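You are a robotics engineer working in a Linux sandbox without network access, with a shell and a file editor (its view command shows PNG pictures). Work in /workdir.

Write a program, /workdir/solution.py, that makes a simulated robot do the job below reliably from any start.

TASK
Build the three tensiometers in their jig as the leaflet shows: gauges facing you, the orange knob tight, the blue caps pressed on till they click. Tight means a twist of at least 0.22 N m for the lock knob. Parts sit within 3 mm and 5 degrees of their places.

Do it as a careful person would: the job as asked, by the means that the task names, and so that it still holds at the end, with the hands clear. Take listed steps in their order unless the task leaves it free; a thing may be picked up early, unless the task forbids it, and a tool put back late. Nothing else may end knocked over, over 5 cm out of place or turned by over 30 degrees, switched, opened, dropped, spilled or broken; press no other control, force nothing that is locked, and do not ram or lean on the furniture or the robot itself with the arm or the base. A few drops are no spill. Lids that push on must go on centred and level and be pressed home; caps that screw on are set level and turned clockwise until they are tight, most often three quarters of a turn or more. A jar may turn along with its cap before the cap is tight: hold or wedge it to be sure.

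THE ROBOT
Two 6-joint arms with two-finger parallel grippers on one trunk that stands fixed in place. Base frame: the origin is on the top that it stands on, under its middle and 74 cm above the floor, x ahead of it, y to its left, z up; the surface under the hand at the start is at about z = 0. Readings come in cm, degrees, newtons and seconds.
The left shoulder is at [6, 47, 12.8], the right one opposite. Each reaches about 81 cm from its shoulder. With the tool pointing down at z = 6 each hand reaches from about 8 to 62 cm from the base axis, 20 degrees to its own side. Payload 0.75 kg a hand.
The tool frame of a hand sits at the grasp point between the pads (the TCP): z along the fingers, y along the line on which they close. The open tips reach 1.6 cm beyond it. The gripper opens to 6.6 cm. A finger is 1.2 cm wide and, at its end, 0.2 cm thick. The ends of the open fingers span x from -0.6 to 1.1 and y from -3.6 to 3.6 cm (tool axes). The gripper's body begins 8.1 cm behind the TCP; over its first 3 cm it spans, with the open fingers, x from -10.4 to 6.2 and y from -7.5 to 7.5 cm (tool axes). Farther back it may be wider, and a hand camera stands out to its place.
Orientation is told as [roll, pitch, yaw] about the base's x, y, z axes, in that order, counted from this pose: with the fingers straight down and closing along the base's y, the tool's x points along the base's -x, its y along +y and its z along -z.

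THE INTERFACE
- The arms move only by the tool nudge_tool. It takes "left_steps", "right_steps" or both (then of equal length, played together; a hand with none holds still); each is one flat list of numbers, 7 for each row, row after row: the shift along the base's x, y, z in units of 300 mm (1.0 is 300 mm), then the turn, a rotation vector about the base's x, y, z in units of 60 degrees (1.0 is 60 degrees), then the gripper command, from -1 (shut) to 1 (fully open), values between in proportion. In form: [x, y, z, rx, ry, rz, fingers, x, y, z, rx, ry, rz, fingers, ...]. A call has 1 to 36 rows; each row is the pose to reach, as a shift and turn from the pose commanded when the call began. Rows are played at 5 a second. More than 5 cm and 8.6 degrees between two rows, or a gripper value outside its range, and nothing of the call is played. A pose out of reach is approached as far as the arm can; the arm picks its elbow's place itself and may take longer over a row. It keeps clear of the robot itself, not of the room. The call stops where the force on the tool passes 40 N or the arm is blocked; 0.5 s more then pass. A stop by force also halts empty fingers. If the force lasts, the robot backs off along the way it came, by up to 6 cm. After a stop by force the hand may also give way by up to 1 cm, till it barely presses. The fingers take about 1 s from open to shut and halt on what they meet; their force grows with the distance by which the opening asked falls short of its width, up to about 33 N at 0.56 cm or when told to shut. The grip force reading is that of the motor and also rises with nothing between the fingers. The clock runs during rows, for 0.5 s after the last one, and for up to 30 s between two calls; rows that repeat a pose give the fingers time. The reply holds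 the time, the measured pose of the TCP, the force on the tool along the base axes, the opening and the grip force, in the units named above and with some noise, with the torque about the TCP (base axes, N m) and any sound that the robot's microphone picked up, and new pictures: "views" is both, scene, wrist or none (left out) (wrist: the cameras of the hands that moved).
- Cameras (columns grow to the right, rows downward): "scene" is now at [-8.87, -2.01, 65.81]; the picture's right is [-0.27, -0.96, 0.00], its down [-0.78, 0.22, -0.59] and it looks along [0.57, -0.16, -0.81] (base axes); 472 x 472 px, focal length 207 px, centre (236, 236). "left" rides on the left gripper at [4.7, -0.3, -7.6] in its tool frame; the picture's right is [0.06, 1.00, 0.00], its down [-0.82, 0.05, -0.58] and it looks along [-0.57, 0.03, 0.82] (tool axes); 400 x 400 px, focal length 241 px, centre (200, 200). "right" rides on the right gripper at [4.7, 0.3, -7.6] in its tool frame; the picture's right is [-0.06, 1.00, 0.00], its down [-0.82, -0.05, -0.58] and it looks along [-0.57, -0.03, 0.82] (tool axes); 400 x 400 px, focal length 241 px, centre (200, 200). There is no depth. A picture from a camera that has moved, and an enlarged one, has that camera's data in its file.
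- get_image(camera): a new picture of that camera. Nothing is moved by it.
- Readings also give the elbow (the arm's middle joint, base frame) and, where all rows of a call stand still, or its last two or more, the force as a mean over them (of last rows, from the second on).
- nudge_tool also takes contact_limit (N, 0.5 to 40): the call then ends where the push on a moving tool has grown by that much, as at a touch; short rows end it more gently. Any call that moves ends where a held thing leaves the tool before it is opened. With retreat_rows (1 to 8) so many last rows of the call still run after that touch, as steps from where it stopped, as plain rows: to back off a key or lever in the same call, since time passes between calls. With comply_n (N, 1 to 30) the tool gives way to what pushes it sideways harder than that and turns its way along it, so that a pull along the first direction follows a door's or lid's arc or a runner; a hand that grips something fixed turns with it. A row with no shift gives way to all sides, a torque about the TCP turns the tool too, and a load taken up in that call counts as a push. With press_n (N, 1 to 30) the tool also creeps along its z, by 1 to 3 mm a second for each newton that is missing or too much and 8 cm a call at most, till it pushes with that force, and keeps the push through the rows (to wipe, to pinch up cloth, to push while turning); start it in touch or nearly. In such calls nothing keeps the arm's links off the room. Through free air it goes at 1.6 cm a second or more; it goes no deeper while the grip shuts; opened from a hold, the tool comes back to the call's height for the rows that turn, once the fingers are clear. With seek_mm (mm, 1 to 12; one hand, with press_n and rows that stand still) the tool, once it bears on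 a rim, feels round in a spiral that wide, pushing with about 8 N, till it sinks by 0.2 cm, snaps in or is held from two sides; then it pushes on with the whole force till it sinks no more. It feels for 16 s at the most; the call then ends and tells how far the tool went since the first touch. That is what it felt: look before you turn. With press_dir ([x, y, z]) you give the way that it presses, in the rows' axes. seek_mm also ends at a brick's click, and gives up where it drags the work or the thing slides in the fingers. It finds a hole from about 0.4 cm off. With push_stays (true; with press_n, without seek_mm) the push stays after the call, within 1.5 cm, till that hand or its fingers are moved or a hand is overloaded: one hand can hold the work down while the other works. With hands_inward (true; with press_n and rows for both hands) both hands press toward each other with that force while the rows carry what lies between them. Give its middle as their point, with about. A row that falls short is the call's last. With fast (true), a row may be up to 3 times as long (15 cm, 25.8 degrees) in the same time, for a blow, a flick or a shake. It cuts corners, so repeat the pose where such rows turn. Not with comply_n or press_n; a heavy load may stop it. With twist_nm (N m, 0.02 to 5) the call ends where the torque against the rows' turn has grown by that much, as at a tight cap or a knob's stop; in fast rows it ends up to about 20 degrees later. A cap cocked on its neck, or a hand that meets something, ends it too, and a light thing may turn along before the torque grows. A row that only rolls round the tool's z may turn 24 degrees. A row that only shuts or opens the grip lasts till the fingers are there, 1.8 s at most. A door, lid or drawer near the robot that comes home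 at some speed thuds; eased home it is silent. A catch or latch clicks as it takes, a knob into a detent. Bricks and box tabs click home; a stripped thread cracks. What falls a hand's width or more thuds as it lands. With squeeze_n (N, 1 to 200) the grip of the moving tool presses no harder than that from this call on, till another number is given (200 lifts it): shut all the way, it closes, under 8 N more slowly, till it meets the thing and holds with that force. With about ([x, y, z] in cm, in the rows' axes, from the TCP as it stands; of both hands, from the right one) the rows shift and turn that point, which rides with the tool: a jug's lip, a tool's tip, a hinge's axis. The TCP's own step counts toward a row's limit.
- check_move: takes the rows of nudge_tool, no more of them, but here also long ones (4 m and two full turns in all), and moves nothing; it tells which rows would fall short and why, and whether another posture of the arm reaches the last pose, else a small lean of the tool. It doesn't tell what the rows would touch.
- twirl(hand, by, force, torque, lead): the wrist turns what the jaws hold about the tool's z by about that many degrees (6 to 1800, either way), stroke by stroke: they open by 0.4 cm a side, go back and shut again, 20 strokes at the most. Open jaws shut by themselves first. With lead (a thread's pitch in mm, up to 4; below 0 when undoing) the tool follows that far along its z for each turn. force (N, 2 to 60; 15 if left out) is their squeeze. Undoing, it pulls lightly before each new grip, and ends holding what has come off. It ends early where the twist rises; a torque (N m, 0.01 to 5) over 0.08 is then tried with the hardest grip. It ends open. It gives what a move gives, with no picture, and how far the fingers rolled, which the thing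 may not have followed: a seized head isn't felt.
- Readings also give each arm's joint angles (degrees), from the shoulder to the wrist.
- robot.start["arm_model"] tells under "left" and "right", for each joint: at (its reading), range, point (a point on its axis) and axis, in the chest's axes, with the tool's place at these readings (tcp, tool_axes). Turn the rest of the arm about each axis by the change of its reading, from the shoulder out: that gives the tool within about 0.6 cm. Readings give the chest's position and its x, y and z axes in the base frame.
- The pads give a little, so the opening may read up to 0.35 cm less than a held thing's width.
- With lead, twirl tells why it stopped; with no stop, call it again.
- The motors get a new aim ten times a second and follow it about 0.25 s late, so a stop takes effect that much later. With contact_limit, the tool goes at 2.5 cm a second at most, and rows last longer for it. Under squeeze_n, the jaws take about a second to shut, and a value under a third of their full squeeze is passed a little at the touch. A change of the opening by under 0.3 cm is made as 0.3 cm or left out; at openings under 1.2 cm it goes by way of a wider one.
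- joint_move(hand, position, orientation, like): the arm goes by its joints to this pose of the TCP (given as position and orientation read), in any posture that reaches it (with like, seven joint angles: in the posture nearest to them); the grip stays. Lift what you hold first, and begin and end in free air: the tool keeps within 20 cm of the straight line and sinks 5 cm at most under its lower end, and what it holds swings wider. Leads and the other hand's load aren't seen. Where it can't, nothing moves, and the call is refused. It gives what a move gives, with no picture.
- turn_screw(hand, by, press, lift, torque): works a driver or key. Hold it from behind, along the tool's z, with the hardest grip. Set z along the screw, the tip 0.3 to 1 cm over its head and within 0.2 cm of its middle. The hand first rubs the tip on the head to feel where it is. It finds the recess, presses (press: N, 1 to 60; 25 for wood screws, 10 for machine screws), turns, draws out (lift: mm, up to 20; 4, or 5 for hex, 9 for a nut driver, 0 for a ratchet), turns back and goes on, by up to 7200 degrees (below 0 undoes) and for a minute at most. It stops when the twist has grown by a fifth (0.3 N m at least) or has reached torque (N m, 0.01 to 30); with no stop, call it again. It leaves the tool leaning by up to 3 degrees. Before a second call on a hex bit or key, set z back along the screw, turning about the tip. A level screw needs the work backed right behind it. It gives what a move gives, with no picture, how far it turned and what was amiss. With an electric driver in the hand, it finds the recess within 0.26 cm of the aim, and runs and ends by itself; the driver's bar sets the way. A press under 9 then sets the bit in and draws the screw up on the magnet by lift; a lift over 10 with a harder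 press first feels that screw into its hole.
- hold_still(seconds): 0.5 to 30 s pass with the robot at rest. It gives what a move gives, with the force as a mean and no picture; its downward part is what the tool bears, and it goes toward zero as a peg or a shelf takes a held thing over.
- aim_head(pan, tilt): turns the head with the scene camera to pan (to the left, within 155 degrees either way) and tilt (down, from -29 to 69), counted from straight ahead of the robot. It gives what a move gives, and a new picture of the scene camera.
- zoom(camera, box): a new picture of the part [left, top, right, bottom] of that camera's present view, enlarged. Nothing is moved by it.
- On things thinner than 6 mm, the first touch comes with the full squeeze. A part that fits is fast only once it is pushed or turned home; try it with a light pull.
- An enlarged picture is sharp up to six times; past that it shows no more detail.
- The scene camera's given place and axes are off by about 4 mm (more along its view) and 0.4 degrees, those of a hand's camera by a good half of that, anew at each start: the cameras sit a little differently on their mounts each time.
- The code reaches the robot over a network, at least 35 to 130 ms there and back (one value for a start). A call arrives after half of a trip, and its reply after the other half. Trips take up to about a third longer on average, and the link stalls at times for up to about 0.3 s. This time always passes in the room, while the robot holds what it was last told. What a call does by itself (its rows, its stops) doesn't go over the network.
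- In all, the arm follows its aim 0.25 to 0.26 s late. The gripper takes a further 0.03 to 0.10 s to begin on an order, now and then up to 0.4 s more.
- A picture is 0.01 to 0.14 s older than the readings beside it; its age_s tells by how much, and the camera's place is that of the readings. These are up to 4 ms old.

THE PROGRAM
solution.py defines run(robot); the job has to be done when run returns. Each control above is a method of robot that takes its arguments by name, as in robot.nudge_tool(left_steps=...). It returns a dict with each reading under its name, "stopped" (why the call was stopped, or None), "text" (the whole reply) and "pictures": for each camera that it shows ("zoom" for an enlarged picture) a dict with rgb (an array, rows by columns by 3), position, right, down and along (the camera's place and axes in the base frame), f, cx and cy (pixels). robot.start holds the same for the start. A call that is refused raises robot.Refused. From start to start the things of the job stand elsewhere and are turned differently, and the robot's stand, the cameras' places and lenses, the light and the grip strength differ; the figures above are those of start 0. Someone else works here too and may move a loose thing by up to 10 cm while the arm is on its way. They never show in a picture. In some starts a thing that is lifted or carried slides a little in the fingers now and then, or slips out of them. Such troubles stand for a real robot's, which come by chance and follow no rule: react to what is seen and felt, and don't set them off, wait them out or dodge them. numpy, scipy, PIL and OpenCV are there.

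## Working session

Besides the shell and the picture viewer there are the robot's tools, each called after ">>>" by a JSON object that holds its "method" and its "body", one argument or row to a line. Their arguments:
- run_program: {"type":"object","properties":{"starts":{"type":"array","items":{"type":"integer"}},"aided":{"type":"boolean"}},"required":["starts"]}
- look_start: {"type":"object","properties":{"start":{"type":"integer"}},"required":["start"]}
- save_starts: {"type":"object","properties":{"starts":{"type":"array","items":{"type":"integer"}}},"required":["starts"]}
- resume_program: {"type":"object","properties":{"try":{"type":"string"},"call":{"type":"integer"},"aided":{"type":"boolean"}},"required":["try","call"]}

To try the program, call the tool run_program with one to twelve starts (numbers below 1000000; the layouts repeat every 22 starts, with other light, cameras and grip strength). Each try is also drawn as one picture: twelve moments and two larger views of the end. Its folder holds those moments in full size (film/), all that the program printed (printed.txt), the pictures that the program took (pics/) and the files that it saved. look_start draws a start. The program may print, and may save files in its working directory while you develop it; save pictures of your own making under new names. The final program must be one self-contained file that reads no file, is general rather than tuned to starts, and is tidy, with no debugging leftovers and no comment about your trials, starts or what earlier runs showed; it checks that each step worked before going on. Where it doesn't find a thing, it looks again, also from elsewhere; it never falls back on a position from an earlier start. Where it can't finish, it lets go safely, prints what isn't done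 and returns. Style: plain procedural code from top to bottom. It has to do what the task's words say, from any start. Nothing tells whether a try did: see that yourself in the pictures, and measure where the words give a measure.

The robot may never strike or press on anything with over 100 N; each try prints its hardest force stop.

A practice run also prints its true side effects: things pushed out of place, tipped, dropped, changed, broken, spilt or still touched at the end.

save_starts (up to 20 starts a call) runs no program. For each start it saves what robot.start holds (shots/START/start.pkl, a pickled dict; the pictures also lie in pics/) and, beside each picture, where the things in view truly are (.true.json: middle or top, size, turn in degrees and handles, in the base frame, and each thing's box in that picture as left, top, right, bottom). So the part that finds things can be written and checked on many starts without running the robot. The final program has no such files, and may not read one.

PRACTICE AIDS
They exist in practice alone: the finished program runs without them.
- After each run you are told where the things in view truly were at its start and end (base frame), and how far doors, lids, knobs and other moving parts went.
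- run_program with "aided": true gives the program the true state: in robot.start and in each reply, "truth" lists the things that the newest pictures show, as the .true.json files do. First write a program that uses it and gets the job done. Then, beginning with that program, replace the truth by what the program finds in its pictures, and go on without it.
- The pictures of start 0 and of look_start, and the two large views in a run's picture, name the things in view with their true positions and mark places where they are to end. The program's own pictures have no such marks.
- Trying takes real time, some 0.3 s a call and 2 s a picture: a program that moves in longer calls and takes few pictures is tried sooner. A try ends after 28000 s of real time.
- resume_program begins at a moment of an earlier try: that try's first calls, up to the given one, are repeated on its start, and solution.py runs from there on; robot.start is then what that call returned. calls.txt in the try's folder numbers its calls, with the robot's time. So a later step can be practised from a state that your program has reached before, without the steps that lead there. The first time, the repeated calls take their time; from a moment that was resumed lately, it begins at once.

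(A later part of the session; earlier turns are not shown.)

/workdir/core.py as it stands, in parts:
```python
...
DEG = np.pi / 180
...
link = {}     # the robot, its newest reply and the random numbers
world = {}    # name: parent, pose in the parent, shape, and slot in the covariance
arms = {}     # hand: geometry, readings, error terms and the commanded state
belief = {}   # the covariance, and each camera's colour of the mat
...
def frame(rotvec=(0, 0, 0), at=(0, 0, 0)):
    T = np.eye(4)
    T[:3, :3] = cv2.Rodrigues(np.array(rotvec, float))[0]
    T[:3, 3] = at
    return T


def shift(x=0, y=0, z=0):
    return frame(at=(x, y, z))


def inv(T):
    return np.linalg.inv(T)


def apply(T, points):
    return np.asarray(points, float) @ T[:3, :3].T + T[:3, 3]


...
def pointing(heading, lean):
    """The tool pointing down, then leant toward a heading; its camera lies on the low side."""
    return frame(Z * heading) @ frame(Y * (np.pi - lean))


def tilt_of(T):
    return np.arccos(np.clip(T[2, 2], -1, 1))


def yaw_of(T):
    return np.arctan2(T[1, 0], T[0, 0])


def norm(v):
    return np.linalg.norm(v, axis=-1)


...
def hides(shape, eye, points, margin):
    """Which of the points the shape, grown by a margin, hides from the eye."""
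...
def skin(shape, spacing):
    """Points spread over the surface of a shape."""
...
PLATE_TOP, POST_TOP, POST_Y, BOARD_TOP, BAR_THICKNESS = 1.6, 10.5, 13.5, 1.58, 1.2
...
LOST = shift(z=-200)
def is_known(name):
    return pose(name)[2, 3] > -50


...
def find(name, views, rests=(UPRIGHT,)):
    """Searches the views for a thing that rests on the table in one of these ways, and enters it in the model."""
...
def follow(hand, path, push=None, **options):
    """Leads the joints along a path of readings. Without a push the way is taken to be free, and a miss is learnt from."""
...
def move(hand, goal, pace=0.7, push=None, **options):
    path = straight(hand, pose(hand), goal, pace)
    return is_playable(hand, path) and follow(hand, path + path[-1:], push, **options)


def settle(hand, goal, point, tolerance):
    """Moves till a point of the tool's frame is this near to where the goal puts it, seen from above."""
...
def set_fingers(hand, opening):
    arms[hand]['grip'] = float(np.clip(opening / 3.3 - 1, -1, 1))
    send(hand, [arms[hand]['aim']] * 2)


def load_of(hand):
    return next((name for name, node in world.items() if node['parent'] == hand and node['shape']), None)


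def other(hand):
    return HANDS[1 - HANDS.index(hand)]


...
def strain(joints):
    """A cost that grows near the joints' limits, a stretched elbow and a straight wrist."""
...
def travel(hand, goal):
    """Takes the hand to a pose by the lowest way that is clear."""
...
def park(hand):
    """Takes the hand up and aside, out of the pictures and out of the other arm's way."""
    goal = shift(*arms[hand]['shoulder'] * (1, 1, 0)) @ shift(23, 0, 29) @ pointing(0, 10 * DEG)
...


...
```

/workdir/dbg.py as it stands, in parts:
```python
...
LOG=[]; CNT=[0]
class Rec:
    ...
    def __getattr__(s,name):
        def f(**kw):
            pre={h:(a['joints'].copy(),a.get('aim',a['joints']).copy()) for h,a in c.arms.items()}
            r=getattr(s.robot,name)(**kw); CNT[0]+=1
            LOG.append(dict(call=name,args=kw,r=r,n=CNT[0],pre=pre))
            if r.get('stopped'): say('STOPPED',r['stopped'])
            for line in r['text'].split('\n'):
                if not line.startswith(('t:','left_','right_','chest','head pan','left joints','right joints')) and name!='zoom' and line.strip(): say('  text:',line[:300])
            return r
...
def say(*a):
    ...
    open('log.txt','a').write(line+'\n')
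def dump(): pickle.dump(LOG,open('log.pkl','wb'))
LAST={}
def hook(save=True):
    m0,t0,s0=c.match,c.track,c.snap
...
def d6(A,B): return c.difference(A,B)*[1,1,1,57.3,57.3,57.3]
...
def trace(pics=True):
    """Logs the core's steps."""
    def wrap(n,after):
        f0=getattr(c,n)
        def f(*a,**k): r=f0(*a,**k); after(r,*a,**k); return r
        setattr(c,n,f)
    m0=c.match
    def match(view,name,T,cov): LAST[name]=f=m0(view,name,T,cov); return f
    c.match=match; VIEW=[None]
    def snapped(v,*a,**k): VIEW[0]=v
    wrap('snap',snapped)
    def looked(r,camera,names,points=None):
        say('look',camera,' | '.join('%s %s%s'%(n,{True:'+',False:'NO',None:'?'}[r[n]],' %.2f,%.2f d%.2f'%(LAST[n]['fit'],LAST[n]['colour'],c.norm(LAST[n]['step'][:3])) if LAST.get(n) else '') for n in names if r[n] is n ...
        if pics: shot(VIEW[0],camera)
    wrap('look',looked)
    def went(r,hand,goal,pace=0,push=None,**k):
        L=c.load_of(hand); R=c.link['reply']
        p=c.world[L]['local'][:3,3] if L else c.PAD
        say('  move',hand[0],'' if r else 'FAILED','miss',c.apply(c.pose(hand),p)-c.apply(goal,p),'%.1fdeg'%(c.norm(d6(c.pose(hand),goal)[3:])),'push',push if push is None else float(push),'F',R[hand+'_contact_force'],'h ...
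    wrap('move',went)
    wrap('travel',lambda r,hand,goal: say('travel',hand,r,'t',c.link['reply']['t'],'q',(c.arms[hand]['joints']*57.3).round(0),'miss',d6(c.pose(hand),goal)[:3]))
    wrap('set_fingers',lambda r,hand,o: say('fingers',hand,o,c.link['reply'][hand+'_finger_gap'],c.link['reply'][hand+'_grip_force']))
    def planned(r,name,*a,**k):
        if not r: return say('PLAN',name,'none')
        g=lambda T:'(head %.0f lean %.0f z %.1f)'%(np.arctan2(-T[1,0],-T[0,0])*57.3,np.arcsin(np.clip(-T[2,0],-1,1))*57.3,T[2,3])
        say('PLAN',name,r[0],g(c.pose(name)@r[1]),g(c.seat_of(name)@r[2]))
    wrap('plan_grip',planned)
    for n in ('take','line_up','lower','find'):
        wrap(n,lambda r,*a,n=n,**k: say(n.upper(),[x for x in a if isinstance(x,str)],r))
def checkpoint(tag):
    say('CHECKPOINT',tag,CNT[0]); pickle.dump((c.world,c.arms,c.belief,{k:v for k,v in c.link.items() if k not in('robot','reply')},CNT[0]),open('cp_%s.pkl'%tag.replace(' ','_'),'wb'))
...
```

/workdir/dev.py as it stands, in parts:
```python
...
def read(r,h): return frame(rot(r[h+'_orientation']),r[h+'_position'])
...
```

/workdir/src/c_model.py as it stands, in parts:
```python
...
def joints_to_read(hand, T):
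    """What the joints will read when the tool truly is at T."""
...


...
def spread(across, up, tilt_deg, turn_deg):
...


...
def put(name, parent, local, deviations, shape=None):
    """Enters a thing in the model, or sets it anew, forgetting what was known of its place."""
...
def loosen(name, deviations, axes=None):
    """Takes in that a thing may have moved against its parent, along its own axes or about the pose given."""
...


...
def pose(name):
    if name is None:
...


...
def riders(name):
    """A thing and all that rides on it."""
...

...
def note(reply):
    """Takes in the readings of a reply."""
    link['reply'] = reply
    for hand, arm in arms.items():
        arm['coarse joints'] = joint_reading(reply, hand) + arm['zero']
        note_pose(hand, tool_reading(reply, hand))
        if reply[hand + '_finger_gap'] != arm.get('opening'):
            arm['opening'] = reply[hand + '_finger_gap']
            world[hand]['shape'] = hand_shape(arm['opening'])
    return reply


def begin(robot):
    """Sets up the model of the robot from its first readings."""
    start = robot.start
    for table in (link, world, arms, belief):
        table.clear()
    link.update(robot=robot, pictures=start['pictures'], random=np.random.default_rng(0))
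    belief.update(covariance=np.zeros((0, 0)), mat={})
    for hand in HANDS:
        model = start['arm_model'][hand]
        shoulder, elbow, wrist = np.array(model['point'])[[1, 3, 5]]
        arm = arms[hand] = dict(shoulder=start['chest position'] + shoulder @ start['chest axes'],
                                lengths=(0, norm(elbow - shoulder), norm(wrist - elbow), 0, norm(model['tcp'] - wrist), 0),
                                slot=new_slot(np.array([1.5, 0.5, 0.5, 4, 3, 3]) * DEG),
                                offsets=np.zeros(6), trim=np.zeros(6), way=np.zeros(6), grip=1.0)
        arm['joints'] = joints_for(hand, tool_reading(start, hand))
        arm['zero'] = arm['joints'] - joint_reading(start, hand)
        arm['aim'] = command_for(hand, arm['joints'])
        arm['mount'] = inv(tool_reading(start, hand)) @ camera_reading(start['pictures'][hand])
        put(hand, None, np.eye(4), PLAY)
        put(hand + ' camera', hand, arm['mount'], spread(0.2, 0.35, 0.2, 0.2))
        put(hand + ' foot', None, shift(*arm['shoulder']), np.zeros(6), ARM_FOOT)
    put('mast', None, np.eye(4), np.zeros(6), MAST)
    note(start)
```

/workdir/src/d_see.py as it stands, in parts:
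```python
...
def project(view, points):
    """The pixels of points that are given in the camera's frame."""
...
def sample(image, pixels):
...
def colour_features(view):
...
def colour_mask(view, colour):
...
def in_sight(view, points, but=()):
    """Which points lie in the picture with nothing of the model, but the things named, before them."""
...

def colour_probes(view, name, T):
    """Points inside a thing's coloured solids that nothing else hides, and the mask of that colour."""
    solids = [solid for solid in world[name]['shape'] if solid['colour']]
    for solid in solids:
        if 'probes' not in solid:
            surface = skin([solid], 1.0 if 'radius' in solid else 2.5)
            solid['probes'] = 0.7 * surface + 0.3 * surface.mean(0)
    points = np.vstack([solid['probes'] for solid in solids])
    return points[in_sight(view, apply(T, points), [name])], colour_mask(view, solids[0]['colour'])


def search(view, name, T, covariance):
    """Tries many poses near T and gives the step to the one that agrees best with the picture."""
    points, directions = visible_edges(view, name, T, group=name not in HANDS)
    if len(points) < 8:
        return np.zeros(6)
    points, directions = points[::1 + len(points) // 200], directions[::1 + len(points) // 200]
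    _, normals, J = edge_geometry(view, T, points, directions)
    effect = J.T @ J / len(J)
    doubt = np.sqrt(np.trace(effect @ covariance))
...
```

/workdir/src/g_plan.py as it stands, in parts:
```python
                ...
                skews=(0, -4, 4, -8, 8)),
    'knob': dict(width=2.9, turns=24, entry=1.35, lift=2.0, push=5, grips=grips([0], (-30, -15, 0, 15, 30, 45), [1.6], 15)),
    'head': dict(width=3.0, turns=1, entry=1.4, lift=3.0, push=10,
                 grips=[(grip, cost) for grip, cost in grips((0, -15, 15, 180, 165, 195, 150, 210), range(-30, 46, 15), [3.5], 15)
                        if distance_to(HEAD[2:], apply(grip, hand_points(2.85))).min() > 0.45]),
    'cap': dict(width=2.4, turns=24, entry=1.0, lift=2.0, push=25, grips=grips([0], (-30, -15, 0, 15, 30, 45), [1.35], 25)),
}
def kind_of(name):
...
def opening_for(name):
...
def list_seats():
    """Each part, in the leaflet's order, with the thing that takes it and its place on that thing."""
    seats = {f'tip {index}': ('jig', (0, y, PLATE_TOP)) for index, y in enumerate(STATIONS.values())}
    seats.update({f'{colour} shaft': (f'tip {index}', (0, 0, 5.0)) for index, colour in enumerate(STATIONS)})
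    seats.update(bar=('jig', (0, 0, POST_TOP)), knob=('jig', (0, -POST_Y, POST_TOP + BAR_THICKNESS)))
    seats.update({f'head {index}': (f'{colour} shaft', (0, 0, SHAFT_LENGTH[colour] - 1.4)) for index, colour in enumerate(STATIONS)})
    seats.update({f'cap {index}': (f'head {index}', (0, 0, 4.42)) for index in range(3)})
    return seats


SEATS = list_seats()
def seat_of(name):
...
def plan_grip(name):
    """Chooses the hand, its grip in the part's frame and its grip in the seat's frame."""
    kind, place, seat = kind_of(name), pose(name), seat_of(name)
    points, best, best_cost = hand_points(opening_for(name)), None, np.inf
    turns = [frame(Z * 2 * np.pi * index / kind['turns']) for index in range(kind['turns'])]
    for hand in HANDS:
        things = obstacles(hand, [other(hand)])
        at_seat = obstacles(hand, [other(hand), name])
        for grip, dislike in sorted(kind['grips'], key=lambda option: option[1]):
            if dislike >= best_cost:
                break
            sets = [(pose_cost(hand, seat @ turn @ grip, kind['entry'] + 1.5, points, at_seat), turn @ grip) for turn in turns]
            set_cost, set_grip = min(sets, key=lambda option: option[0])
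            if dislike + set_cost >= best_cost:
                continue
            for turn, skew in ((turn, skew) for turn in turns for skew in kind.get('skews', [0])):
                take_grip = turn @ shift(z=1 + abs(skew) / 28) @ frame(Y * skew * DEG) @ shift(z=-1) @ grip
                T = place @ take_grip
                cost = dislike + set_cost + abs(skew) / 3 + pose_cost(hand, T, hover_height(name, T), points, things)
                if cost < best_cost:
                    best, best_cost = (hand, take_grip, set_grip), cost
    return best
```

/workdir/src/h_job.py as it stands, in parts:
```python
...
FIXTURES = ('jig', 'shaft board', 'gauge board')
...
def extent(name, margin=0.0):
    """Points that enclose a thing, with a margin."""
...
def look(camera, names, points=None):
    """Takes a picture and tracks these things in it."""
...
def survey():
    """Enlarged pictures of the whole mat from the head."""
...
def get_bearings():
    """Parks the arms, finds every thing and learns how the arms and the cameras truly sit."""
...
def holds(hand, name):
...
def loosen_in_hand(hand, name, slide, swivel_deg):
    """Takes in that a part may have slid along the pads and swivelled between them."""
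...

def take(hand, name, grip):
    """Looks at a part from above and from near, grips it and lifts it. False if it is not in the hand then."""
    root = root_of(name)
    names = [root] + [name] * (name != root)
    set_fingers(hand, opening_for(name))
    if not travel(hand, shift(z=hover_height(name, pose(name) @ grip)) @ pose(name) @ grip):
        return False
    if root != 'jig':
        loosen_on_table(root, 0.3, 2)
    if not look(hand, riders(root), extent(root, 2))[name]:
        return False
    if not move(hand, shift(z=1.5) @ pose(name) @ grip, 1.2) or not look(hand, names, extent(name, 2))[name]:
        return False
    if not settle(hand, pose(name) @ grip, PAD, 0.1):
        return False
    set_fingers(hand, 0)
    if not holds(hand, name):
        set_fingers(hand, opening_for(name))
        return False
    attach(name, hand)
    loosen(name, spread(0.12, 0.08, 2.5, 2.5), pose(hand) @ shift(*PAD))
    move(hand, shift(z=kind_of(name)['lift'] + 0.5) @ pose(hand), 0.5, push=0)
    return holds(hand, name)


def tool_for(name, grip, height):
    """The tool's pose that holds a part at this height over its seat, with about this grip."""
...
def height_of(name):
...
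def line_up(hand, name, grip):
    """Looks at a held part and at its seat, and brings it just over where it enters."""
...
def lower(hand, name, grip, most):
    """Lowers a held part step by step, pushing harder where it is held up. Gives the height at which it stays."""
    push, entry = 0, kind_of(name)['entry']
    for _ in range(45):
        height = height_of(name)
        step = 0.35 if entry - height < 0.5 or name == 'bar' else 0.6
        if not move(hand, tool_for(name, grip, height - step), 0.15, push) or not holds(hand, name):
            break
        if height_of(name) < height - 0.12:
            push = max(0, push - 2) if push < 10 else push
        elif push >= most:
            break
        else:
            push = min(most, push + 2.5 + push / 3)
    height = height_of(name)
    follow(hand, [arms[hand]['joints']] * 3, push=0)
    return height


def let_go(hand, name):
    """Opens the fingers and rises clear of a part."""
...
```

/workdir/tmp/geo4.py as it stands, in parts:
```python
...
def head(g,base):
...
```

View /workdir/tmp/a.png

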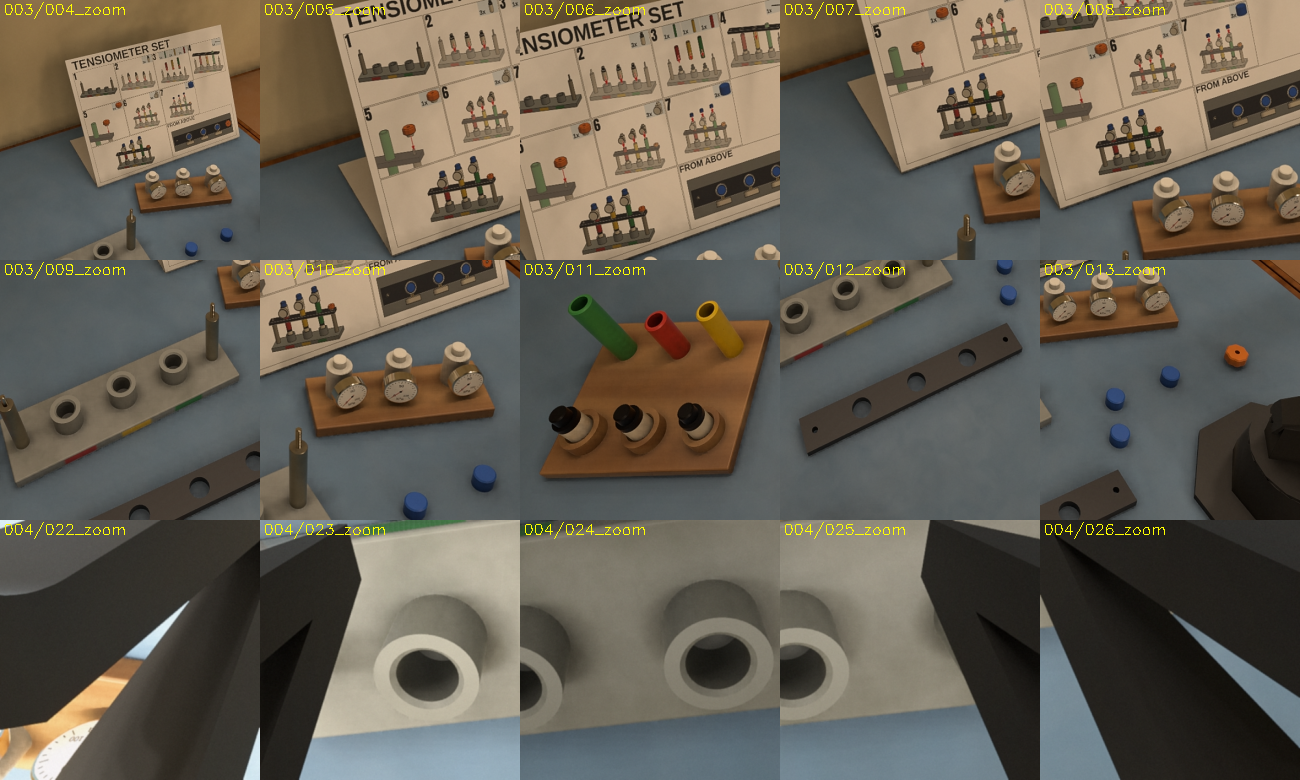

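```bash
cd /workdir && mkdir -p tmp/src_v2 && cp src/*.py tmp/src_v2/ && python3 - <<'EOF'
p='src/c_model.py'; s=open(p).read()
s=s.replace('''    link['reply'] = reply
    for hand, arm''','''    link['reply'] = reply
    link['snapped'] |= any(sound in reply['text'].partition('heard')[2] for sound in ('snap', 'click'))
    for hand, arm''')
s=s.replace("random=np.random.default_rng(0))","random=np.random.default_rng(0), snapped=False, worker=None)")
open(p,'w').write(s)

p='src/d_see.py'; s=open(p).read()
old=s[s.index("def colour_probes"):s.index("def search(")]
new='''def colour_probes(view, name, T):
    """Points well within what would show of a thing's coloured solids, and the mask of that colour."""
    solids = [solid for solid in world[name]['shape'] if solid['colour']]
    if 'probes' not in solids[0]:
        solids[0]['probes'] = skin(solids, 0.7 if 'radius' in solids[0] else 2.0)
    points = solids[0]['probes']
    points = points[~hides(world[name]['shape'], apply(inv(T), pose(view['camera'])[:3, 3]), points, -0.05)]
    points = points[in_sight(view, apply(T, points), [name])]
    return 0.8 * points + 0.2 * points.sum(0) / max(1, len(points)), colour_mask(view, solids[0]['colour'])


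'''
s=s.replace(old,new)
open(p,'w').write(s)

p='src/g_plan.py'; s=open(p).read()
s=s.replace("SHAFT_LENGTH[colour] - 1.4","SHAFT_LENGTH[colour] - 1.6").replace("'head': dict(width=3.0, turns=1, entry=1.4, lift=3.0, push=10","'head': dict(width=3.0, turns=1, entry=1.6, lift=3.0, push=5")
s=s.replace("(0, 0, 4.42)) for index","(0, 0, 4.5)) for index").replace("turns=24, entry=1.0, lift=2.0, push=25","turns=24, entry=0.95, lift=2.0, push=22")
s=s.replace("cost = dislike + set_cost + abs(skew) / 3 +","cost = dislike + set_cost + abs(skew) / 3 + 0.4 * (hand != link['worker']) +")
open(p,'w').write(s)

p='src/h_job.py'; s=open(p).read()
s=s.replace('''        if not move(hand, tool_for(name, grip, height - step), 0.15, push) or not holds(hand, name):
            break
''','''        if not move(hand, tool_for(name, grip, height - step), 0.15, push) or not holds(hand, name):
            break
        if 'cap' in name and (link['snapped'] or height_of(name) < -0.15):
            break
''')
s=s.replace('''    if not look(hand, riders(root), extent(root, 2))[name]:
        return False
''','''    seen = look(hand, riders(root), extent(root, 2))
    if not seen[name] or seen[root] is False:
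        return False
''')
s+='''

def check(hand, name):
    """Looks at a part that was let go, from the hand and from the head. True if it shows in its seat."""
    seen = [look(hand, ['jig', name], extent(name, 2))[name], look('scene', ['jig', name], extent(name, 5))[name]]
    return any(seen) and is_seated(name)


def is_seated(name):
    miss = pose(name)[:3, 3] - seat_of(name)[:3, 3]
    return norm(miss[:2]) < 0.35 and -0.3 < miss[2] < kind_of(name).get('stands', 0) + 0.25 and tilt_of(pose(name)) < 7 * DEG


def insert(hand, name, grip):
    """Brings a held part to its seat and lets it go there. False if it is lost or does not go in."""
    kind = kind_of(name)
    for attempt in range(5):
        if not holds(hand, name) or not travel(hand, tool_for(name, grip, kind['entry'] + 2.7)) or not holds(hand, name):
            return False
        if line_up(hand, name, grip):
            link['snapped'] = False
            if lower(hand, name, grip, kind['push']) < kind.get('stands', 0) + 0.3 and holds(hand, name):
                if name == 'bar':
                    move(hand, shift(0.25) @ pose(hand), push=0)
                let_go(hand, name)
                return True
            move(hand, shift(z=kind['entry'] + 1 - height_of(name)) @ pose(hand), 0.4, push=0)
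        loosen_in_hand(hand, name, 0.4, 8)
    return False


def locate(name):
    """Looks over the table again, and finds anew whatever is no longer where it was."""
    for hand in HANDS:
        park(hand)
    views = survey()
    for thing in FIXTURES[1:] + tuple(SEATS):
        if thing == name or world[thing]['parent'] is None:
            if not (is_known(thing) and any([track(view, thing) for view in views])):
                find(thing, views)
    return is_known(name)


def fit(name):
    """Takes a part to its seat, and begins anew where something goes wrong."""
    for attempt in range(4):
        if (attempt or not is_known(name)) and not locate(name):
            continue
        if is_seated(name):
            return True
        plan = plan_grip(name)
        if plan is None:
            continue
        hand, take_grip, set_grip = plan
        link['worker'] = hand
        park(other(hand))
        if take(hand, name, take_grip) and insert(hand, name, set_grip) and check(hand, name):
            return True
        if load_of(hand):
            if holds(hand, name):
                return False
            put(name, None, LOST, np.zeros(6))
    return False


# ---------------------------------------------------------------- the knob, the gauges and the caps

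def tighten():
    """Turns the knob in quarter turns that keep the fingers off the green shaft, till a fresh grip can't turn it."""
    def grip(heading_deg):
        return shift(z=height_of('knob') + 2.3) @ seat_of('knob') @ pointing(heading_deg * DEG, 0)

    _, hand, heading = min((sum(strain(joints_to_read(hand, grip(heading - back))) for back in (0, 45, 90)), hand, heading)
                           for hand in HANDS for heading in (135, -45))
    park(other(hand))
    set_fingers(hand, 3.9)
    if not travel(hand, shift(z=2.5) @ grip(heading)):
        return False
    held_up = tight = False
    for stroke in range(36):
        if stroke % 4 == 0 or held_up:
            put('knob', 'jig', shift(0, -POST_Y, (inv(pose('jig')) @ pose('knob'))[2, 3]), spread(0.02, 0.12, 0.5, 5))
            look(hand, ['jig', 'bar', 'knob'], extent('knob', 2))
        if not settle(hand, grip(heading), Z, 0.1):
            break
        set_fingers(hand, 0)
        if not holds(hand, 'knob'):
            break
        start = arms[hand]['joints']
        path = [start + np.eye(6)[5] * angle * DEG for angle in (range(1, 13) if held_up else range(3, 91, 3))]
        follow(hand, path, push=2, twist_nm=0.3)
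        twisted = 'torque' in (link['reply']['stopped'] or '')
        tight, held_up = held_up and twisted and arms[hand]['joints'][5] - start[5] < 6 * DEG, twisted
        set_fingers(hand, 3.9)
        if tight:
            break
    set_fingers(hand, 3.9)
    move(hand, shift(z=3) @ pose(hand), 1.0)
    loosen('knob', spread(0.02, 0.12, 0.5, 5))
    return check(hand, 'knob') and tight and height_of('knob') < 0.15


def turn_of(name):
    return yaw_of(inv(seat_of(name)) @ pose(name))


def straighten(name):
    """Turns a seated gauge till it faces the front."""
    for _ in range(3):
        plan = abs(turn_of(name)) > 1.8 * DEG and plan_grip(name)
        if not plan:
            break
        hand, grip, _ = plan
        park(other(hand))
        if take(hand, name, grip, 0):
            loosen_in_hand(hand, name, 0.05, 2)
            look(hand, [name], extent(name, 1))
            move(hand, pose(name) @ frame(-Z * turn_of(name)) @ inv(world[name]['local']), push=0)
            let_go(hand, name)
        check(hand, name)
    return is_seated(name) and abs(turn_of(name)) < 4 * DEG


def press_home(name):
    """Presses a cap with the shut fingertips till it snaps, unless it has done so already."""
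    hand = link['worker']
    if link['snapped']:
        return True
    tips = shift(-0.35, 0, -1.7)
    options = [shift(*apply(pose(name), Z * 1.8)) @ pointing(heading * DEG, lean * DEG) @ tips for heading in range(0, 360, 30) for lean in (0, 10, 20)]
    goal = min(options, key=lambda T: strain(joints_to_read(hand, shift(z=2) @ T)) + 3 * tilt_of(T @ pointing(0, 0)))
    set_fingers(hand, 0.8)
    if travel(hand, shift(z=1.5) @ goal) and settle(hand, shift(z=0.4) @ goal, Z * 1.7, 0.1):
        for push in (0, 8, 15, 21, 26, 31):
            if link['snapped'] or not move(hand, shift(z=-0.3) @ goal, 0.15, push):
                break
        move(hand, shift(z=3) @ goal, 0.5, push=0)
    set_fingers(hand, opening_for(name))
    loosen(name, spread(0.1, 0.15, 2, 2))
    return check(hand, name) and link['snapped']


def build():
    """Goes through the leaflet. Gives what is left undone."""
    get_bearings()
    names = list(SEATS)
    for index, name in enumerate(names):
        if not fit(name):
            return names[index:]
        if name == 'knob' and not tighten() or 'head' in name and not straighten(name) or 'cap' in name and not press_home(name):
            return names[index:]
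    for hand in HANDS:
        park(hand)
    for name in names[8:]:
        loosen(name, spread(0.05, 0.03, 1, 2))
    look('scene', ['jig'] + names[3:], extent('jig', 9))
    return [name for name in names[8:11] if not straighten(name)]


def run(robot):
    begin(robot)
    undone = build()
    for hand in HANDS:
        park(hand)
    print('Not done: ' + ', '.join(undone) if undone else 'The three tensiometers are built.')
'''
s=s.replace('''def take(hand, name, grip):
    """Looks at a part from above and from near, grips it and lifts it. False if it is not in the hand then."""''','''def take(hand, name, grip, lift=None):
    """Looks at a part from above and from near, grips it and lifts it. False if it is not in the hand then."""''')
s=s.replace("shift(z=kind_of(name)['lift'] + 0.5) @ pose(hand)","shift(z=kind_of(name)['lift'] + 0.5 if lift is None else lift) @ pose(hand)")
s=s.replace("    if not look(hand, riders(root)","    if not look(hand, riders(root)")
open(p,'w').write(s)
p='src/g_plan.py'; s=open(p).read()
s=s.replace("entry=1.35, lift=2.0, push=5,","entry=1.35, lift=2.0, push=3, stands=0.5,")
open(p,'w').write(s)

p='dbg.py'; s=open(p).read()
s=s.replace("for n in ('take','line_up','lower','find'):","for n in ('take','line_up','lower','find','insert','check','locate','tighten','straighten','press_home'):")
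s=s.replace('''def checkpoint(tag):''','''    f0=c.fit
    def fit(name):
        checkpoint(name); r=f0(name); say('FIT',name,r,d6(c.pose(name),c.seat_of(name)),'t',c.link['reply']['t']); return r
    c.fit=fit
    t0=c.track
    def track(view,name,within=None):
        r=t0(view,name,within); f=LAST.get(name)
        if f and name not in c.HANDS:
            P,_=c.colour_probes(view,name,c.pose(name))
            if len(P)>3:
                F=c.sample(c.colour_features(view),c.project(view,c.apply(c.inv(c.pose(view['camera']))@c.pose(name),P)))-c.belief['mat'][view['camera']]
                STAT.append((CNT[0],view['camera'],name,r,f['fit'],f['colour'],f['count'],c.world[name]['parent'],F[::1+len(F)//40]))
        return r
    c.track=track
STAT=[]
def checkpoint(tag):''')
s=s.replace("def dump(): pickle.dump(LOG,open('log.pkl','wb'))","""def dump():
    for e in LOG: e['r']={k:v for k,v in e['r'].items() if k!='pictures'}
    pickle.dump(LOG,open('log.pkl','wb')); pickle.dump(STAT,open('stat.pkl','wb'))""")
open(p,'w').write(s)
EOF
python3 build.py && cat > solution.py <<'EOF'
import sys; sys.path.insert(0, '/workdir')
import dbg, core as c
dbg.trace()
def run(robot):
    try:
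        c.run(dbg.Rec(robot))
    finally:
        dbg.dump()
EOF
cp solution.py tmp/sol_full.py; df -h /workdir | tail -1; du -sh runs/014_start0
```

```text
/dev/vda        252G  2.6G   79G   4% /
80M	runs/014_start0
```

```bash
cd /workdir && sed -i "s/LOG.append(dict(call=name,args=kw,r=r,n=CNT\[0\],pre=pre))/LOG.append(dict(call=name,args=kw,r={k:v for k,v in r.items() if k!='pictures'},n=CNT[0],pre=pre))/" dbg.py && grep -n "LOG.append" dbg.py | cut -c1-160
```

```text
21:        s.robot=robot; s.start=robot.start; s.Refused=robot.Refused; LOG.append(dict(call='start',args={},r=robot.start,n=0))
26:            LOG.append(dict(call=name,args=kw,r={k:v for k,v in r.items() if k!='pictures'},n=CNT[0],pre=pre))
```

>>> {"method": "run_program", "body": {
  "starts": [1,2,3,4,5,6,7,8],
  "aided": true
}}

```text
start 1: the program ran to its end; ended at 337 s after 207 calls; force stops 0; side effects: none; picture: runs/020_start1/film.png
truly, at the start (base frame, cm): porous tip middle [21.8, 26.9, 4.9], turned 179.0 degrees; tensiometer shaft middle [30.1, 20.5, 5.4], turned 179.0 degrees; gauge head middle [40.7, -36.1, 4.4], turned -105.0 degrees; porous tip middle [21.7, 20.7, 4.9], turned 179.0 degrees; tensiometer shaft middle [30.0, 14.3, 6.4], turned 179.0 degrees; gauge head middle [37.5, -41.8, 4.4], turned -128.0 degrees; porous tip middle [21.6, 14.5, 4.9], turned 179.0 degrees; tensiometer shaft middle [30.2, 26.7, 7.4], turned 179.0 degrees; gauge head middle [34.0, -48.2, 4.4], turned -113.0 degrees; steady bar middle [16.3, -13.2, 0.6], turned -77.0 degrees; filler cap middle [16.7, -33.4, 0.9], turned -177.0 degrees; filler cap middle [21.7, -32.2, 0.9], turned -163.0 degrees; filler cap middle [21.1, -42.7, 0.9], turned 176.0 degrees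; lock knob middle [18.9, -49.6, 1.1], turned 161.0 degrees; shaft board middle [25.9, 20.6, 1.8], turned -91.0 degrees; gauge board middle [37.3, -41.9, 1.5], turned -119.0 degrees
truly, at the end (base frame, cm): tensiometer shaft middle [30.5, -4.5, 10.4], turned 90.0 degrees; gauge head middle [40.7, -36.1, 4.4], turned -105.0 degrees; tensiometer shaft middle [30.5, -12.1, 11.4], turned 75.0 degrees; gauge head middle [37.5, -41.8, 4.4], turned -128.0 degrees; porous tip middle [30.6, -19.5, 4.9], turned 45.0 degrees; tensiometer shaft middle [30.2, 26.8, 7.4], turned 179.0 degrees; gauge head middle [34.0, -48.2, 4.4], turned -113.0 degrees; steady bar middle [16.3, -13.2, 0.6], turned -77.0 degrees; filler cap middle [16.7, -33.4, 0.9], turned -177.0 degrees; filler cap middle [21.7, -32.2, 0.9], turned -163.0 degrees; filler cap middle [21.1, -42.7, 0.9], turned 176.0 degrees; lock knob middle [18.9, -49.6, 1.1], turned 161.0 degrees; gauge board middle [37.3, -41.9, 1.5], turned -119.0 degrees; shaft board middle [25.9, 20.7, 1.8], turned -91.0 degrees; leaflet middle [61.7, -42.6, 13.3], turned -91.0 degrees
Not done: green shaft, bar, knob, head 0, head 1, head 2, cap 0, cap 1, cap 2

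start 2: the program ran to its end; ended at 350 s after 217 calls; force stops 0; side effects: none; picture: runs/020_start2/film.png
truly, at the start (base frame, cm): porous tip middle [20.3, 25.6, 4.9], turned -177.0 degrees; tensiometer shaft middle [29.0, 19.8, 5.4], turned -177.0 degrees; gauge head middle [40.5, -38.6, 4.4], turned -83.0 degrees; porous tip middle [20.6, 19.4, 4.9], turned -177.0 degrees; tensiometer shaft middle [29.3, 13.6, 6.4], turned -177.0 degrees; gauge head middle [39.6, -45.2, 4.4], turned -106.0 degrees; porous tip middle [20.9, 13.2, 4.9], turned -177.0 degrees; tensiometer shaft middle [28.7, 26.0, 7.4], turned -177.0 degrees; gauge head middle [38.7, -52.4, 4.4], turned -91.0 degrees; steady bar middle [21.0, -10.5, 0.6], turned -96.0 degrees; filler cap middle [22.4, -32.2, 0.9], turned 163.0 degrees; filler cap middle [31.0, -36.2, 0.9], turned 160.0 degrees; filler cap middle [19.8, -40.5, 0.9], turned 162.0 degrees; lock knob middle [24.0, -49.9, 1.1], turned 153.0 degrees; shaft board middle [24.8, 19.6, 1.8], turned -87.0 degrees; gauge board middle [39.4, -45.3, 1.5], turned -97.0 degrees
truly, at the end (base frame, cm): porous tip middle [30.5, -4.5, 4.9], turned 165.0 degrees; tensiometer shaft middle [30.5, -4.5, 10.4], turned 119.0 degrees; gauge head middle [40.5, -38.6, 4.4], turned -83.0 degrees; porous tip middle [30.5, -12.0, 4.9], turned -90.0 degrees; tensiometer shaft middle [30.5, -11.9, 11.4], turned 162.0 degrees; gauge head middle [39.6, -45.2, 4.4], turned -106.0 degrees; porous tip middle [30.5, -19.5, 4.9], turned 48.0 degrees; tensiometer shaft middle [28.6, 26.0, 7.4], turned -177.0 degrees; gauge head middle [38.7, -52.4, 4.4], turned -91.0 degrees; steady bar middle [21.0, -10.5, 0.6], turned -96.0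 degrees; filler cap middle [22.4, -32.2, 0.9], turned 163.0 degrees; filler cap middle [31.0, -36.2, 0.9], turned 160.0 degrees; filler cap middle [19.8, -40.5, 0.9], turned 162.0 degrees; lock knob middle [24.0, -49.9, 1.1], turned 153.0 degrees; gauge board middle [39.4, -45.3, 1.5], turned -97.0 degrees; leaflet middle [57.1, -47.0, 13.3], turned -90.0 degrees
Not done: green shaft, bar, knob, head 0, head 1, head 2, cap 0, cap 1, cap 2

start 3: the program ran to its end; ended at 1004 s after 524 calls; force stops 0; side effects: none; picture: runs/020_start3/film.png
truly, at the start (base frame, cm): porous tip middle [14.6, 24.0, 4.9], turned -171.0 degrees; tensiometer shaft middle [23.9, 19.2, 5.4], turned -171.0 degrees; gauge head middle [41.0, -35.3, 4.4], turned -95.0 degrees; porous tip middle [15.6, 17.9, 4.9], turned -171.0 degrees; tensiometer shaft middle [24.8, 13.0, 6.4], turned -171.0 degrees; gauge head middle [38.9, -41.5, 4.4], turned -118.0 degrees; porous tip middle [16.5, 11.8, 4.9], turned -171.0 degrees; tensiometer shaft middle [22.9, 25.3, 7.4], turned -171.0 degrees; gauge head middle [36.6, -48.4, 4.4], turned -103.0 degrees; steady bar middle [16.4, -15.6, 0.6], turned -89.0 degrees; filler cap middle [27.3, -33.3, 0.9], turned -150.0 degrees; filler cap middle [19.0, -35.2, 0.9], turned 175.0 degrees; filler cap middle [25.4, -40.5, 0.9], turned 170.0 degrees; lock knob middle [25.8, -49.4, 1.1], turned -168.0 degrees; shaft board middle [19.7, 18.5, 1.8], turned -81.0 degrees; gauge board middle [38.6, -41.6, 1.5], turned -109.0 degrees
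truly, at the end (base frame, cm): tensiometer shaft middle [30.5, -4.5, 10.4], turned -102.0 degrees; gauge head middle [41.0, -35.3, 4.4], turned -95.0 degrees; porous tip middle [30.5, -12.0, 4.9], turned -118.0 degrees; tensiometer shaft middle [30.5, -12.0, 11.4], turned 107.0 degrees; gauge head middle [38.9, -41.5, 4.4], turned -118.0 degrees; porous tip middle [30.5, -19.5, 4.9], turned 46.0 degrees; tensiometer shaft middle [30.4, -19.5, 12.4], turned -91.0 degrees; gauge head middle [36.6, -48.4, 4.4], turned -103.0 degrees; steady bar middle [30.5, -12.0, 11.1], turned -90.0 degrees; filler cap middle [27.3, -33.3, 0.9], turned -150.0 degrees; filler cap middle [19.0, -35.2, 0.9], turned 175.0 degrees; filler cap middle [25.4, -40.5, 0.9], turned 170.0 degrees; lock knob middle [30.5, -25.5, 12.7], turned -125.0 degrees; gauge board middle [38.6, -41.6, 1.5], turned -109.0 degrees; leaflet middle [61.8, -43.9, 13.3], turned -90.0 degrees; shaft board middle [19.6, 18.3, 1.8], turned -81.0 degrees
Not done: knob, head 0, head 1, head 2, cap 0, cap 1, cap 2

start 4: the program ran to its end; ended at 1160 s after 677 calls; force stops 0; side effects: tens head2 is still touched; picture: runs/020_start4/film.png
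truly, at the start (base frame, cm): porous tip middle [28.1, 11.1, 4.9], turned 158.0 degrees; tensiometer shaft middle [33.6, 2.2, 5.4], turned 158.0 degrees; gauge head middle [37.5, -53.2, 4.4], turned -65.0 degrees; porous tip middle [25.8, 5.3, 4.9], turned 158.0 degrees; tensiometer shaft middle [31.3, -3.6, 6.4], turned 158.0 degrees; gauge head middle [38.7, -59.7, 4.4], turned -88.0 degrees; porous tip middle [23.5, -0.4, 4.9], turned 158.0 degrees; tensiometer shaft middle [35.9, 7.9, 7.4], turned 158.0 degrees; gauge head middle [40.1, -66.8, 4.4], turned -73.0 degrees; steady bar middle [24.9, -24.6, 0.6], turned -88.0 degrees; filler cap middle [27.5, -47.8, 0.9], turned 164.0 degrees; filler cap middle [21.7, -51.4, 0.9], turned 143.0 degrees; filler cap middle [26.8, -52.4, 0.9], turned -179.0 degrees; lock knob middle [18.9, -63.3, 1.1], turned -141.0 degrees; leaflet middle [56.6, -54.2, 13.3], turned -93.0 degrees; gauge board middle [38.5, -59.9, 1.5], turned -79.0 degrees
truly, at the end (base frame, cm): gauge head middle [34.3, -19.5, 15.2], turned -90.0 degrees; porous tip middle [35.5, -27.0, 4.9], turned 122.0 degrees; tensiometer shaft middle [35.4, -27.0, 11.4], turned 139.0 degrees; gauge head middle [34.2, -27.0, 17.2], turned -89.0 degrees; porous tip middle [35.5, -34.5, 4.9], turned 77.0 degrees; tensiometer shaft middle [35.6, -34.5, 12.4], turned 136.0 degrees; gauge head middle [28.6, -46.6, 27.8], turned -89.0 degrees; steady bar middle [35.5, -26.9, 11.1], turned -90.0 degrees; filler cap middle [27.5, -47.8, 0.9], turned 164.0 degrees; filler cap middle [21.7, -51.4, 0.9], turned 143.0 degrees; filler cap middle [26.8, -52.4, 0.9], turned -179.0 degrees; lock knob middle [35.5, -40.5, 12.7], turned -55.0 degrees; gauge board middle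 [38.5, -59.8, 1.5], turned -79.0 degrees; leaflet middle [56.6, -54.2, 13.3], turned -93.0 degrees
Not done: head 2, cap 0, cap 1, cap 2

start 5: the program ran to its end; ended at 370 s after 215 calls; force stops 0; side effects: none; picture: runs/020_start5/film.png
truly, at the start (base frame, cm): porous tip middle [21.5, 24.7, 4.9], turned -171.0 degrees; tensiometer shaft middle [30.8, 19.9, 5.4], turned -171.0 degrees; gauge head middle [35.3, -36.0, 4.4], turned -53.0 degrees; porous tip middle [22.5, 18.6, 4.9], turned -171.0 degrees; tensiometer shaft middle [31.8, 13.8, 6.4], turned -171.0 degrees; gauge head middle [37.9, -42.1, 4.4], turned -76.0 degrees; porous tip middle [23.5, 12.4, 4.9], turned -171.0 degrees; tensiometer shaft middle [29.8, 26.0, 7.4], turned -171.0 degrees; gauge head middle [40.7, -48.7, 4.4], turned -61.0 degrees; steady bar middle [16.7, -11.6, 0.6], turned -104.0 degrees; filler cap middle [26.4, -37.5, 0.9], turned 169.0 degrees; filler cap middle [11.0, -35.2, 0.9], turned -164.0 degrees; filler cap middle [17.3, -34.9, 0.9], turned -168.0 degrees; lock knob middle [22.4, -51.8, 1.1], turned -174.0 degrees; shaft board middle [26.6, 19.2, 1.8], turned -81.0 degrees; gauge board middle [37.7, -42.3, 1.5], turned -67.0 degrees
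truly, at the end (base frame, cm): porous tip middle [30.5, -4.5, 4.9], turned 180.0 degrees; tensiometer shaft middle [30.5, -4.6, 10.4], turned -90.0 degrees; gauge head middle [35.3, -36.0, 4.4], turned -53.0 degrees; porous tip middle [30.4, -12.0, 4.9], turned 14.0 degrees; tensiometer shaft middle [30.4, -12.0, 11.4], turned -106.0 degrees; gauge head middle [37.9, -42.1, 4.4], turned -76.0 degrees; porous tip middle [30.5, -19.5, 4.9], turned 60.0 degrees; tensiometer shaft middle [29.7, 26.0, 7.4], turned -171.0 degrees; gauge head middle [40.7, -48.7, 4.4], turned -61.0 degrees; steady bar middle [16.7, -11.6, 0.6], turned -104.0 degrees; filler cap middle [26.4, -37.5, 0.9], turned 169.0 degrees; filler cap middle [11.0, -35.2, 0.9], turned -164.0 degrees; filler cap middle [17.3, -34.9, 0.9], turned -168.0 degrees; lock knob middle [22.4, -51.8, 1.1], turned -174.0 degrees; gauge board middle [37.7, -42.3, 1.5], turned -67.0 degrees; leaflet middle [58.9, -41.2, 13.3], turned -88.0 degrees
Not done: green shaft, bar, knob, head 0, head 1, head 2, cap 0, cap 1, cap 2

start 6: the program ran to its end; ended at 962 s after 535 calls; force stops 0; side effects: none; picture: runs/020_start6/film.png
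truly, at the start (base frame, cm): porous tip middle [33.9, 31.3, 4.9], turned 174.0 degrees; tensiometer shaft middle [41.6, 24.2, 5.4], turned 174.0 degrees; gauge head middle [37.4, -26.7, 4.4], turned -62.0 degrees; porous tip middle [33.2, 25.1, 4.9], turned 174.0 degrees; tensiometer shaft middle [40.9, 18.1, 6.4], turned 174.0 degrees; gauge head middle [38.9, -33.1, 4.4], turned -85.0 degrees; porous tip middle [32.6, 19.0, 4.9], turned 174.0 degrees; tensiometer shaft middle [42.2, 30.4, 7.4], turned 174.0 degrees; steady bar middle [17.4, -1.6, 0.6], turned -94.0 degrees; filler cap middle [14.2, -22.4, 0.9], turned 172.0 degrees; filler cap middle [9.5, -19.5, 0.9], turned -168.0 degrees; filler cap middle [16.0, -30.0, 0.9], turned 145.0 degrees; lock knob middle [19.2, -39.1, 1.1], turned 167.0 degrees; shaft board middle [37.4, 24.7, 1.8], turned -96.0 degrees; gauge board middle [38.7, -33.3, 1.5], turned -76.0 degrees
truly, at the end (base frame, cm): porous tip middle [30.5, 5.5, 4.9], turned 131.0 degrees; tensiometer shaft middle [30.5, 5.5, 10.4], turned 119.0 degrees; gauge head middle [37.4, -26.7, 4.4], turned -62.0 degrees; porous tip middle [30.5, -2.0, 4.9], turned 148.0 degrees; tensiometer shaft middle [30.5, -2.1, 11.4], turned -136.0 degrees; gauge head middle [38.9, -33.1, 4.4], turned -85.0 degrees; porous tip middle [30.5, -9.5, 4.9], turned -166.0 degrees; tensiometer shaft middle [30.5, -9.5, 12.4], turned 150.0 degrees; gauge head middle [40.6, -40.1, 4.4], turned -70.0 degrees; steady bar middle [30.6, -2.1, 11.1], turned -90.0 degrees; filler cap middle [14.2, -22.4, 0.9], turned 172.0 degrees; filler cap middle [9.5, -19.5, 0.9], turned -168.0 degrees; filler cap middle [16.0, -30.0, 0.9], turned 145.0 degrees; lock knob middle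 [30.5, -15.5, 12.7], turned 141.0 degrees; gauge board middle [38.7, -33.3, 1.5], turned -76.0 degrees; leaflet middle [59.8, -39.2, 13.3], turned -86.0 degrees
Not done: knob, head 0, head 1, head 2, cap 0, cap 1, cap 2

start 7: the program ran to its end; ended at 1156 s after 619 calls; force stops 0; side effects: none; picture: runs/020_start7/film.png
truly, at the start (base frame, cm): porous tip middle [13.6, 6.2, 4.9], turned -163.0 degrees; tensiometer shaft middle [23.5, 2.7, 5.4], turned -163.0 degrees; gauge head middle [37.8, -52.9, 4.4], turned -42.0 degrees; porous tip middle [15.4, 0.2, 4.9], turned -163.0 degrees; tensiometer shaft middle [25.3, -3.2, 6.4], turned -163.0 degrees; gauge head middle [41.5, -58.4, 4.4], turned -65.0 degrees; porous tip middle [17.2, -5.7, 4.9], turned -163.0 degrees; tensiometer shaft middle [21.7, 8.6, 7.4], turned -163.0 degrees; gauge head middle [45.5, -64.4, 4.4], turned -50.0 degrees; steady bar middle [23.3, -27.5, 0.6], turned -93.0 degrees; filler cap middle [16.6, -36.8, 0.9], turned -155.0 degrees; filler cap middle [23.1, -50.5, 0.9], turned 149.0 degrees; filler cap middle [28.2, -48.7, 0.9], turned 168.0 degrees; lock knob middle [18.0, -58.8, 1.1], turned -179.0 degrees; gauge board middle [41.4, -58.7, 1.5], turned -56.0 degrees; leaflet middle [63.5, -63.7, 13.3], turned -87.0 degrees
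truly, at the end (base frame, cm): porous tip middle [35.5, -19.5, 4.9], turned 89.0 degrees; tensiometer shaft middle [35.5, -19.5, 10.4], turned 135.0 degrees; gauge head middle [34.3, -19.5, 15.2], turned -90.0 degrees; porous tip middle [35.5, -27.0, 4.9], turned 104.0 degrees; tensiometer shaft middle [35.5, -27.0, 11.4], turned 179.0 degrees; gauge head middle [34.3, -27.0, 17.2], turned -90.0 degrees; porous tip middle [35.5, -34.5, 4.9], turned 88.0 degrees; tensiometer shaft middle [35.5, -34.4, 12.4], turned 137.0 degrees; gauge head middle [34.3, -34.5, 19.2], turned -89.0 degrees; steady bar middle [35.6, -27.0, 11.1], turned -90.0 degrees; filler cap middle [35.1, -34.5, 22.0], turned 160.0 degrees; filler cap middle [35.1, -19.4, 18.0], turned 179.0 degrees; filler cap middle [35.1, -27.0, 20.0], turned 165.0 degrees; lock knob middle [35.5, -40.5, 12.7], turned -141.0 degrees; gauge board middle [41.3, -58.7, 1.5], turned -56.0 degrees; leaflet middle [63.5, -63.7, 13.3], turned -87.0 degrees
The three tensiometers are built.

start 8: the program ran to its end; ended at 470 s after 299 calls; force stops 0; side effects: none; picture: runs/020_start8/film.png
truly, at the start (base frame, cm): porous tip middle [15.9, 6.2, 4.9], turned -157.0 degrees; tensiometer shaft middle [26.1, 3.9, 5.4], turned -157.0 degrees; gauge head middle [36.2, -47.9, 4.4], turned -78.0 degrees; porous tip middle [18.4, 0.5, 4.9], turned -157.0 degrees; tensiometer shaft middle [28.5, -1.8, 6.4], turned -157.0 degrees; gauge head middle [36.0, -54.5, 4.4], turned -101.0 degrees; porous tip middle [20.8, -5.2, 4.9], turned -157.0 degrees; tensiometer shaft middle [23.6, 9.6, 7.4], turned -157.0 degrees; gauge head middle [35.8, -61.8, 4.4], turned -86.0 degrees; steady bar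 middle [23.0, -27.6, 0.6], turned -90.0 degrees; filler cap middle [21.8, -47.2, 0.9], turned 162.0 degrees; filler cap middle [26.9, -46.6, 0.9], turned 171.0 degrees; filler cap middle [28.6, -52.0, 0.9], turned -174.0 degrees; lock knob middle [17.4, -53.1, 1.1], turned -167.0 degrees; gauge board middle [35.8, -54.7, 1.5], turned -92.0 degrees; leaflet middle [60.0, -51.3, 13.3], turned -96.0 degrees
truly, at the end (base frame, cm): tensiometer shaft middle [35.5, -19.5, 10.4], turned 135.0 degrees; gauge head middle [36.2, -47.9, 4.4], turned -78.0 degrees; porous tip middle [35.5, -27.0, 4.9], turned 121.0 degrees; tensiometer shaft middle [35.5, -27.0, 11.4], turned 165.0 degrees; gauge head middle [36.0, -54.5, 4.4], turned -101.0 degrees; porous tip middle [35.5, -34.5, 4.9], turned 107.0 degrees; tensiometer shaft middle [35.5, -34.5, 12.4], turned 139.0 degrees; gauge head middle [35.8, -61.8, 4.4], turned -86.0 degrees; steady bar middle [35.6, -26.9, 11.1], turned -90.0 degrees; filler cap middle [21.8, -47.2, 0.9], turned 162.0 degrees; filler cap middle [26.9, -46.6, 0.9], turned 171.0 degrees; filler cap middle [28.6, -52.0, 0.9], turned -174.0 degrees; lock knob middle [17.4, -53.1, 1.1], turned -167.0 degrees; gauge board middle [35.8, -54.7, 1.5], turned -92.0 degrees; leaflet middle [60.0, -51.3, 13.3], turned -96.0 degrees
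Not done: knob, head 0, head 1, head 2, cap 0, cap 1, cap 2
```

```bash
cd /workdir; cat > lg.sh <<'EOF'
#!/bin/bash
# lg.sh run from to [width]
awk -v a=$2 -v b=$3 '$1>=a && $1<=b' /workdir/runs/$1/log.txt | cut -c1-${4:-190}
EOF
chmod +x lg.sh; for s in 1 2 5; do echo == $s; grep -A100 "CHECKPOINT green" runs/020_start$s/log.txt | grep -v "move\|fingers" | cut -c1-200 | head -12; done; echo; grep -h "heard\|STOPPED" runs/020_start*/log.txt | cut -d' ' -f2- | cut -c1-60 | sed 's/[0-9]\+/N/g' | sort | uniq -c
```

```text
== 1
197 CHECKPOINT green shaft 197
197 PLAN green shaft none
198 travel left True t 334.30 q [ -0. -19.  96.  -2.  93.   0.] miss [-0.08 -0.22 -0.05]
201 LOCATE ['green shaft'] True
201 PLAN green shaft none
204 LOCATE ['green shaft'] True
204 PLAN green shaft none
207 LOCATE ['green shaft'] True
207 PLAN green shaft none
207 FIT green shaft False [-0.5  46.3  -5.01 -0.04 -0.06 -0.96] t 334.30
== 2
207 CHECKPOINT green shaft 207
207 PLAN green shaft none
208 travel right True t 347.50 q [ -1. -19.  96.   0.  96.  -2.] miss [-0.02  0.19 -0.28]
211 LOCATE ['green shaft'] True
211 PLAN green shaft none
214 LOCATE ['green shaft'] True
214 PLAN green shaft none
217 LOCATE ['green shaft'] True
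217 PLAN green shaft none
217 FIT green shaft False [-3.02 45.55 -5.01 -0.08  0.15  3.28] t 347.50
== 5
205 CHECKPOINT green shaft 205
205 PLAN green shaft none
206 travel left True t 366.30 q [ -3. -18.  95.   7.  95.  -1.] miss [ 0.05 -0.13 -0.15]
209 LOCATE ['green shaft'] True
209 PLAN green shaft none
212 LOCATE ['green shaft'] True
212 PLAN green shaft none
215 LOCATE ['green shaft'] True
215 PLAN green shaft none
215 FIT green shaft False [-1.   45.51 -4.97  0.18 -0.12  9.61] t 366.30

      3   text: heard: snap
      5 STOPPED stopped in row N (right hand): the torque grew by t
     13 STOPPED stopped in row N (right hand): the torque grew by th
```

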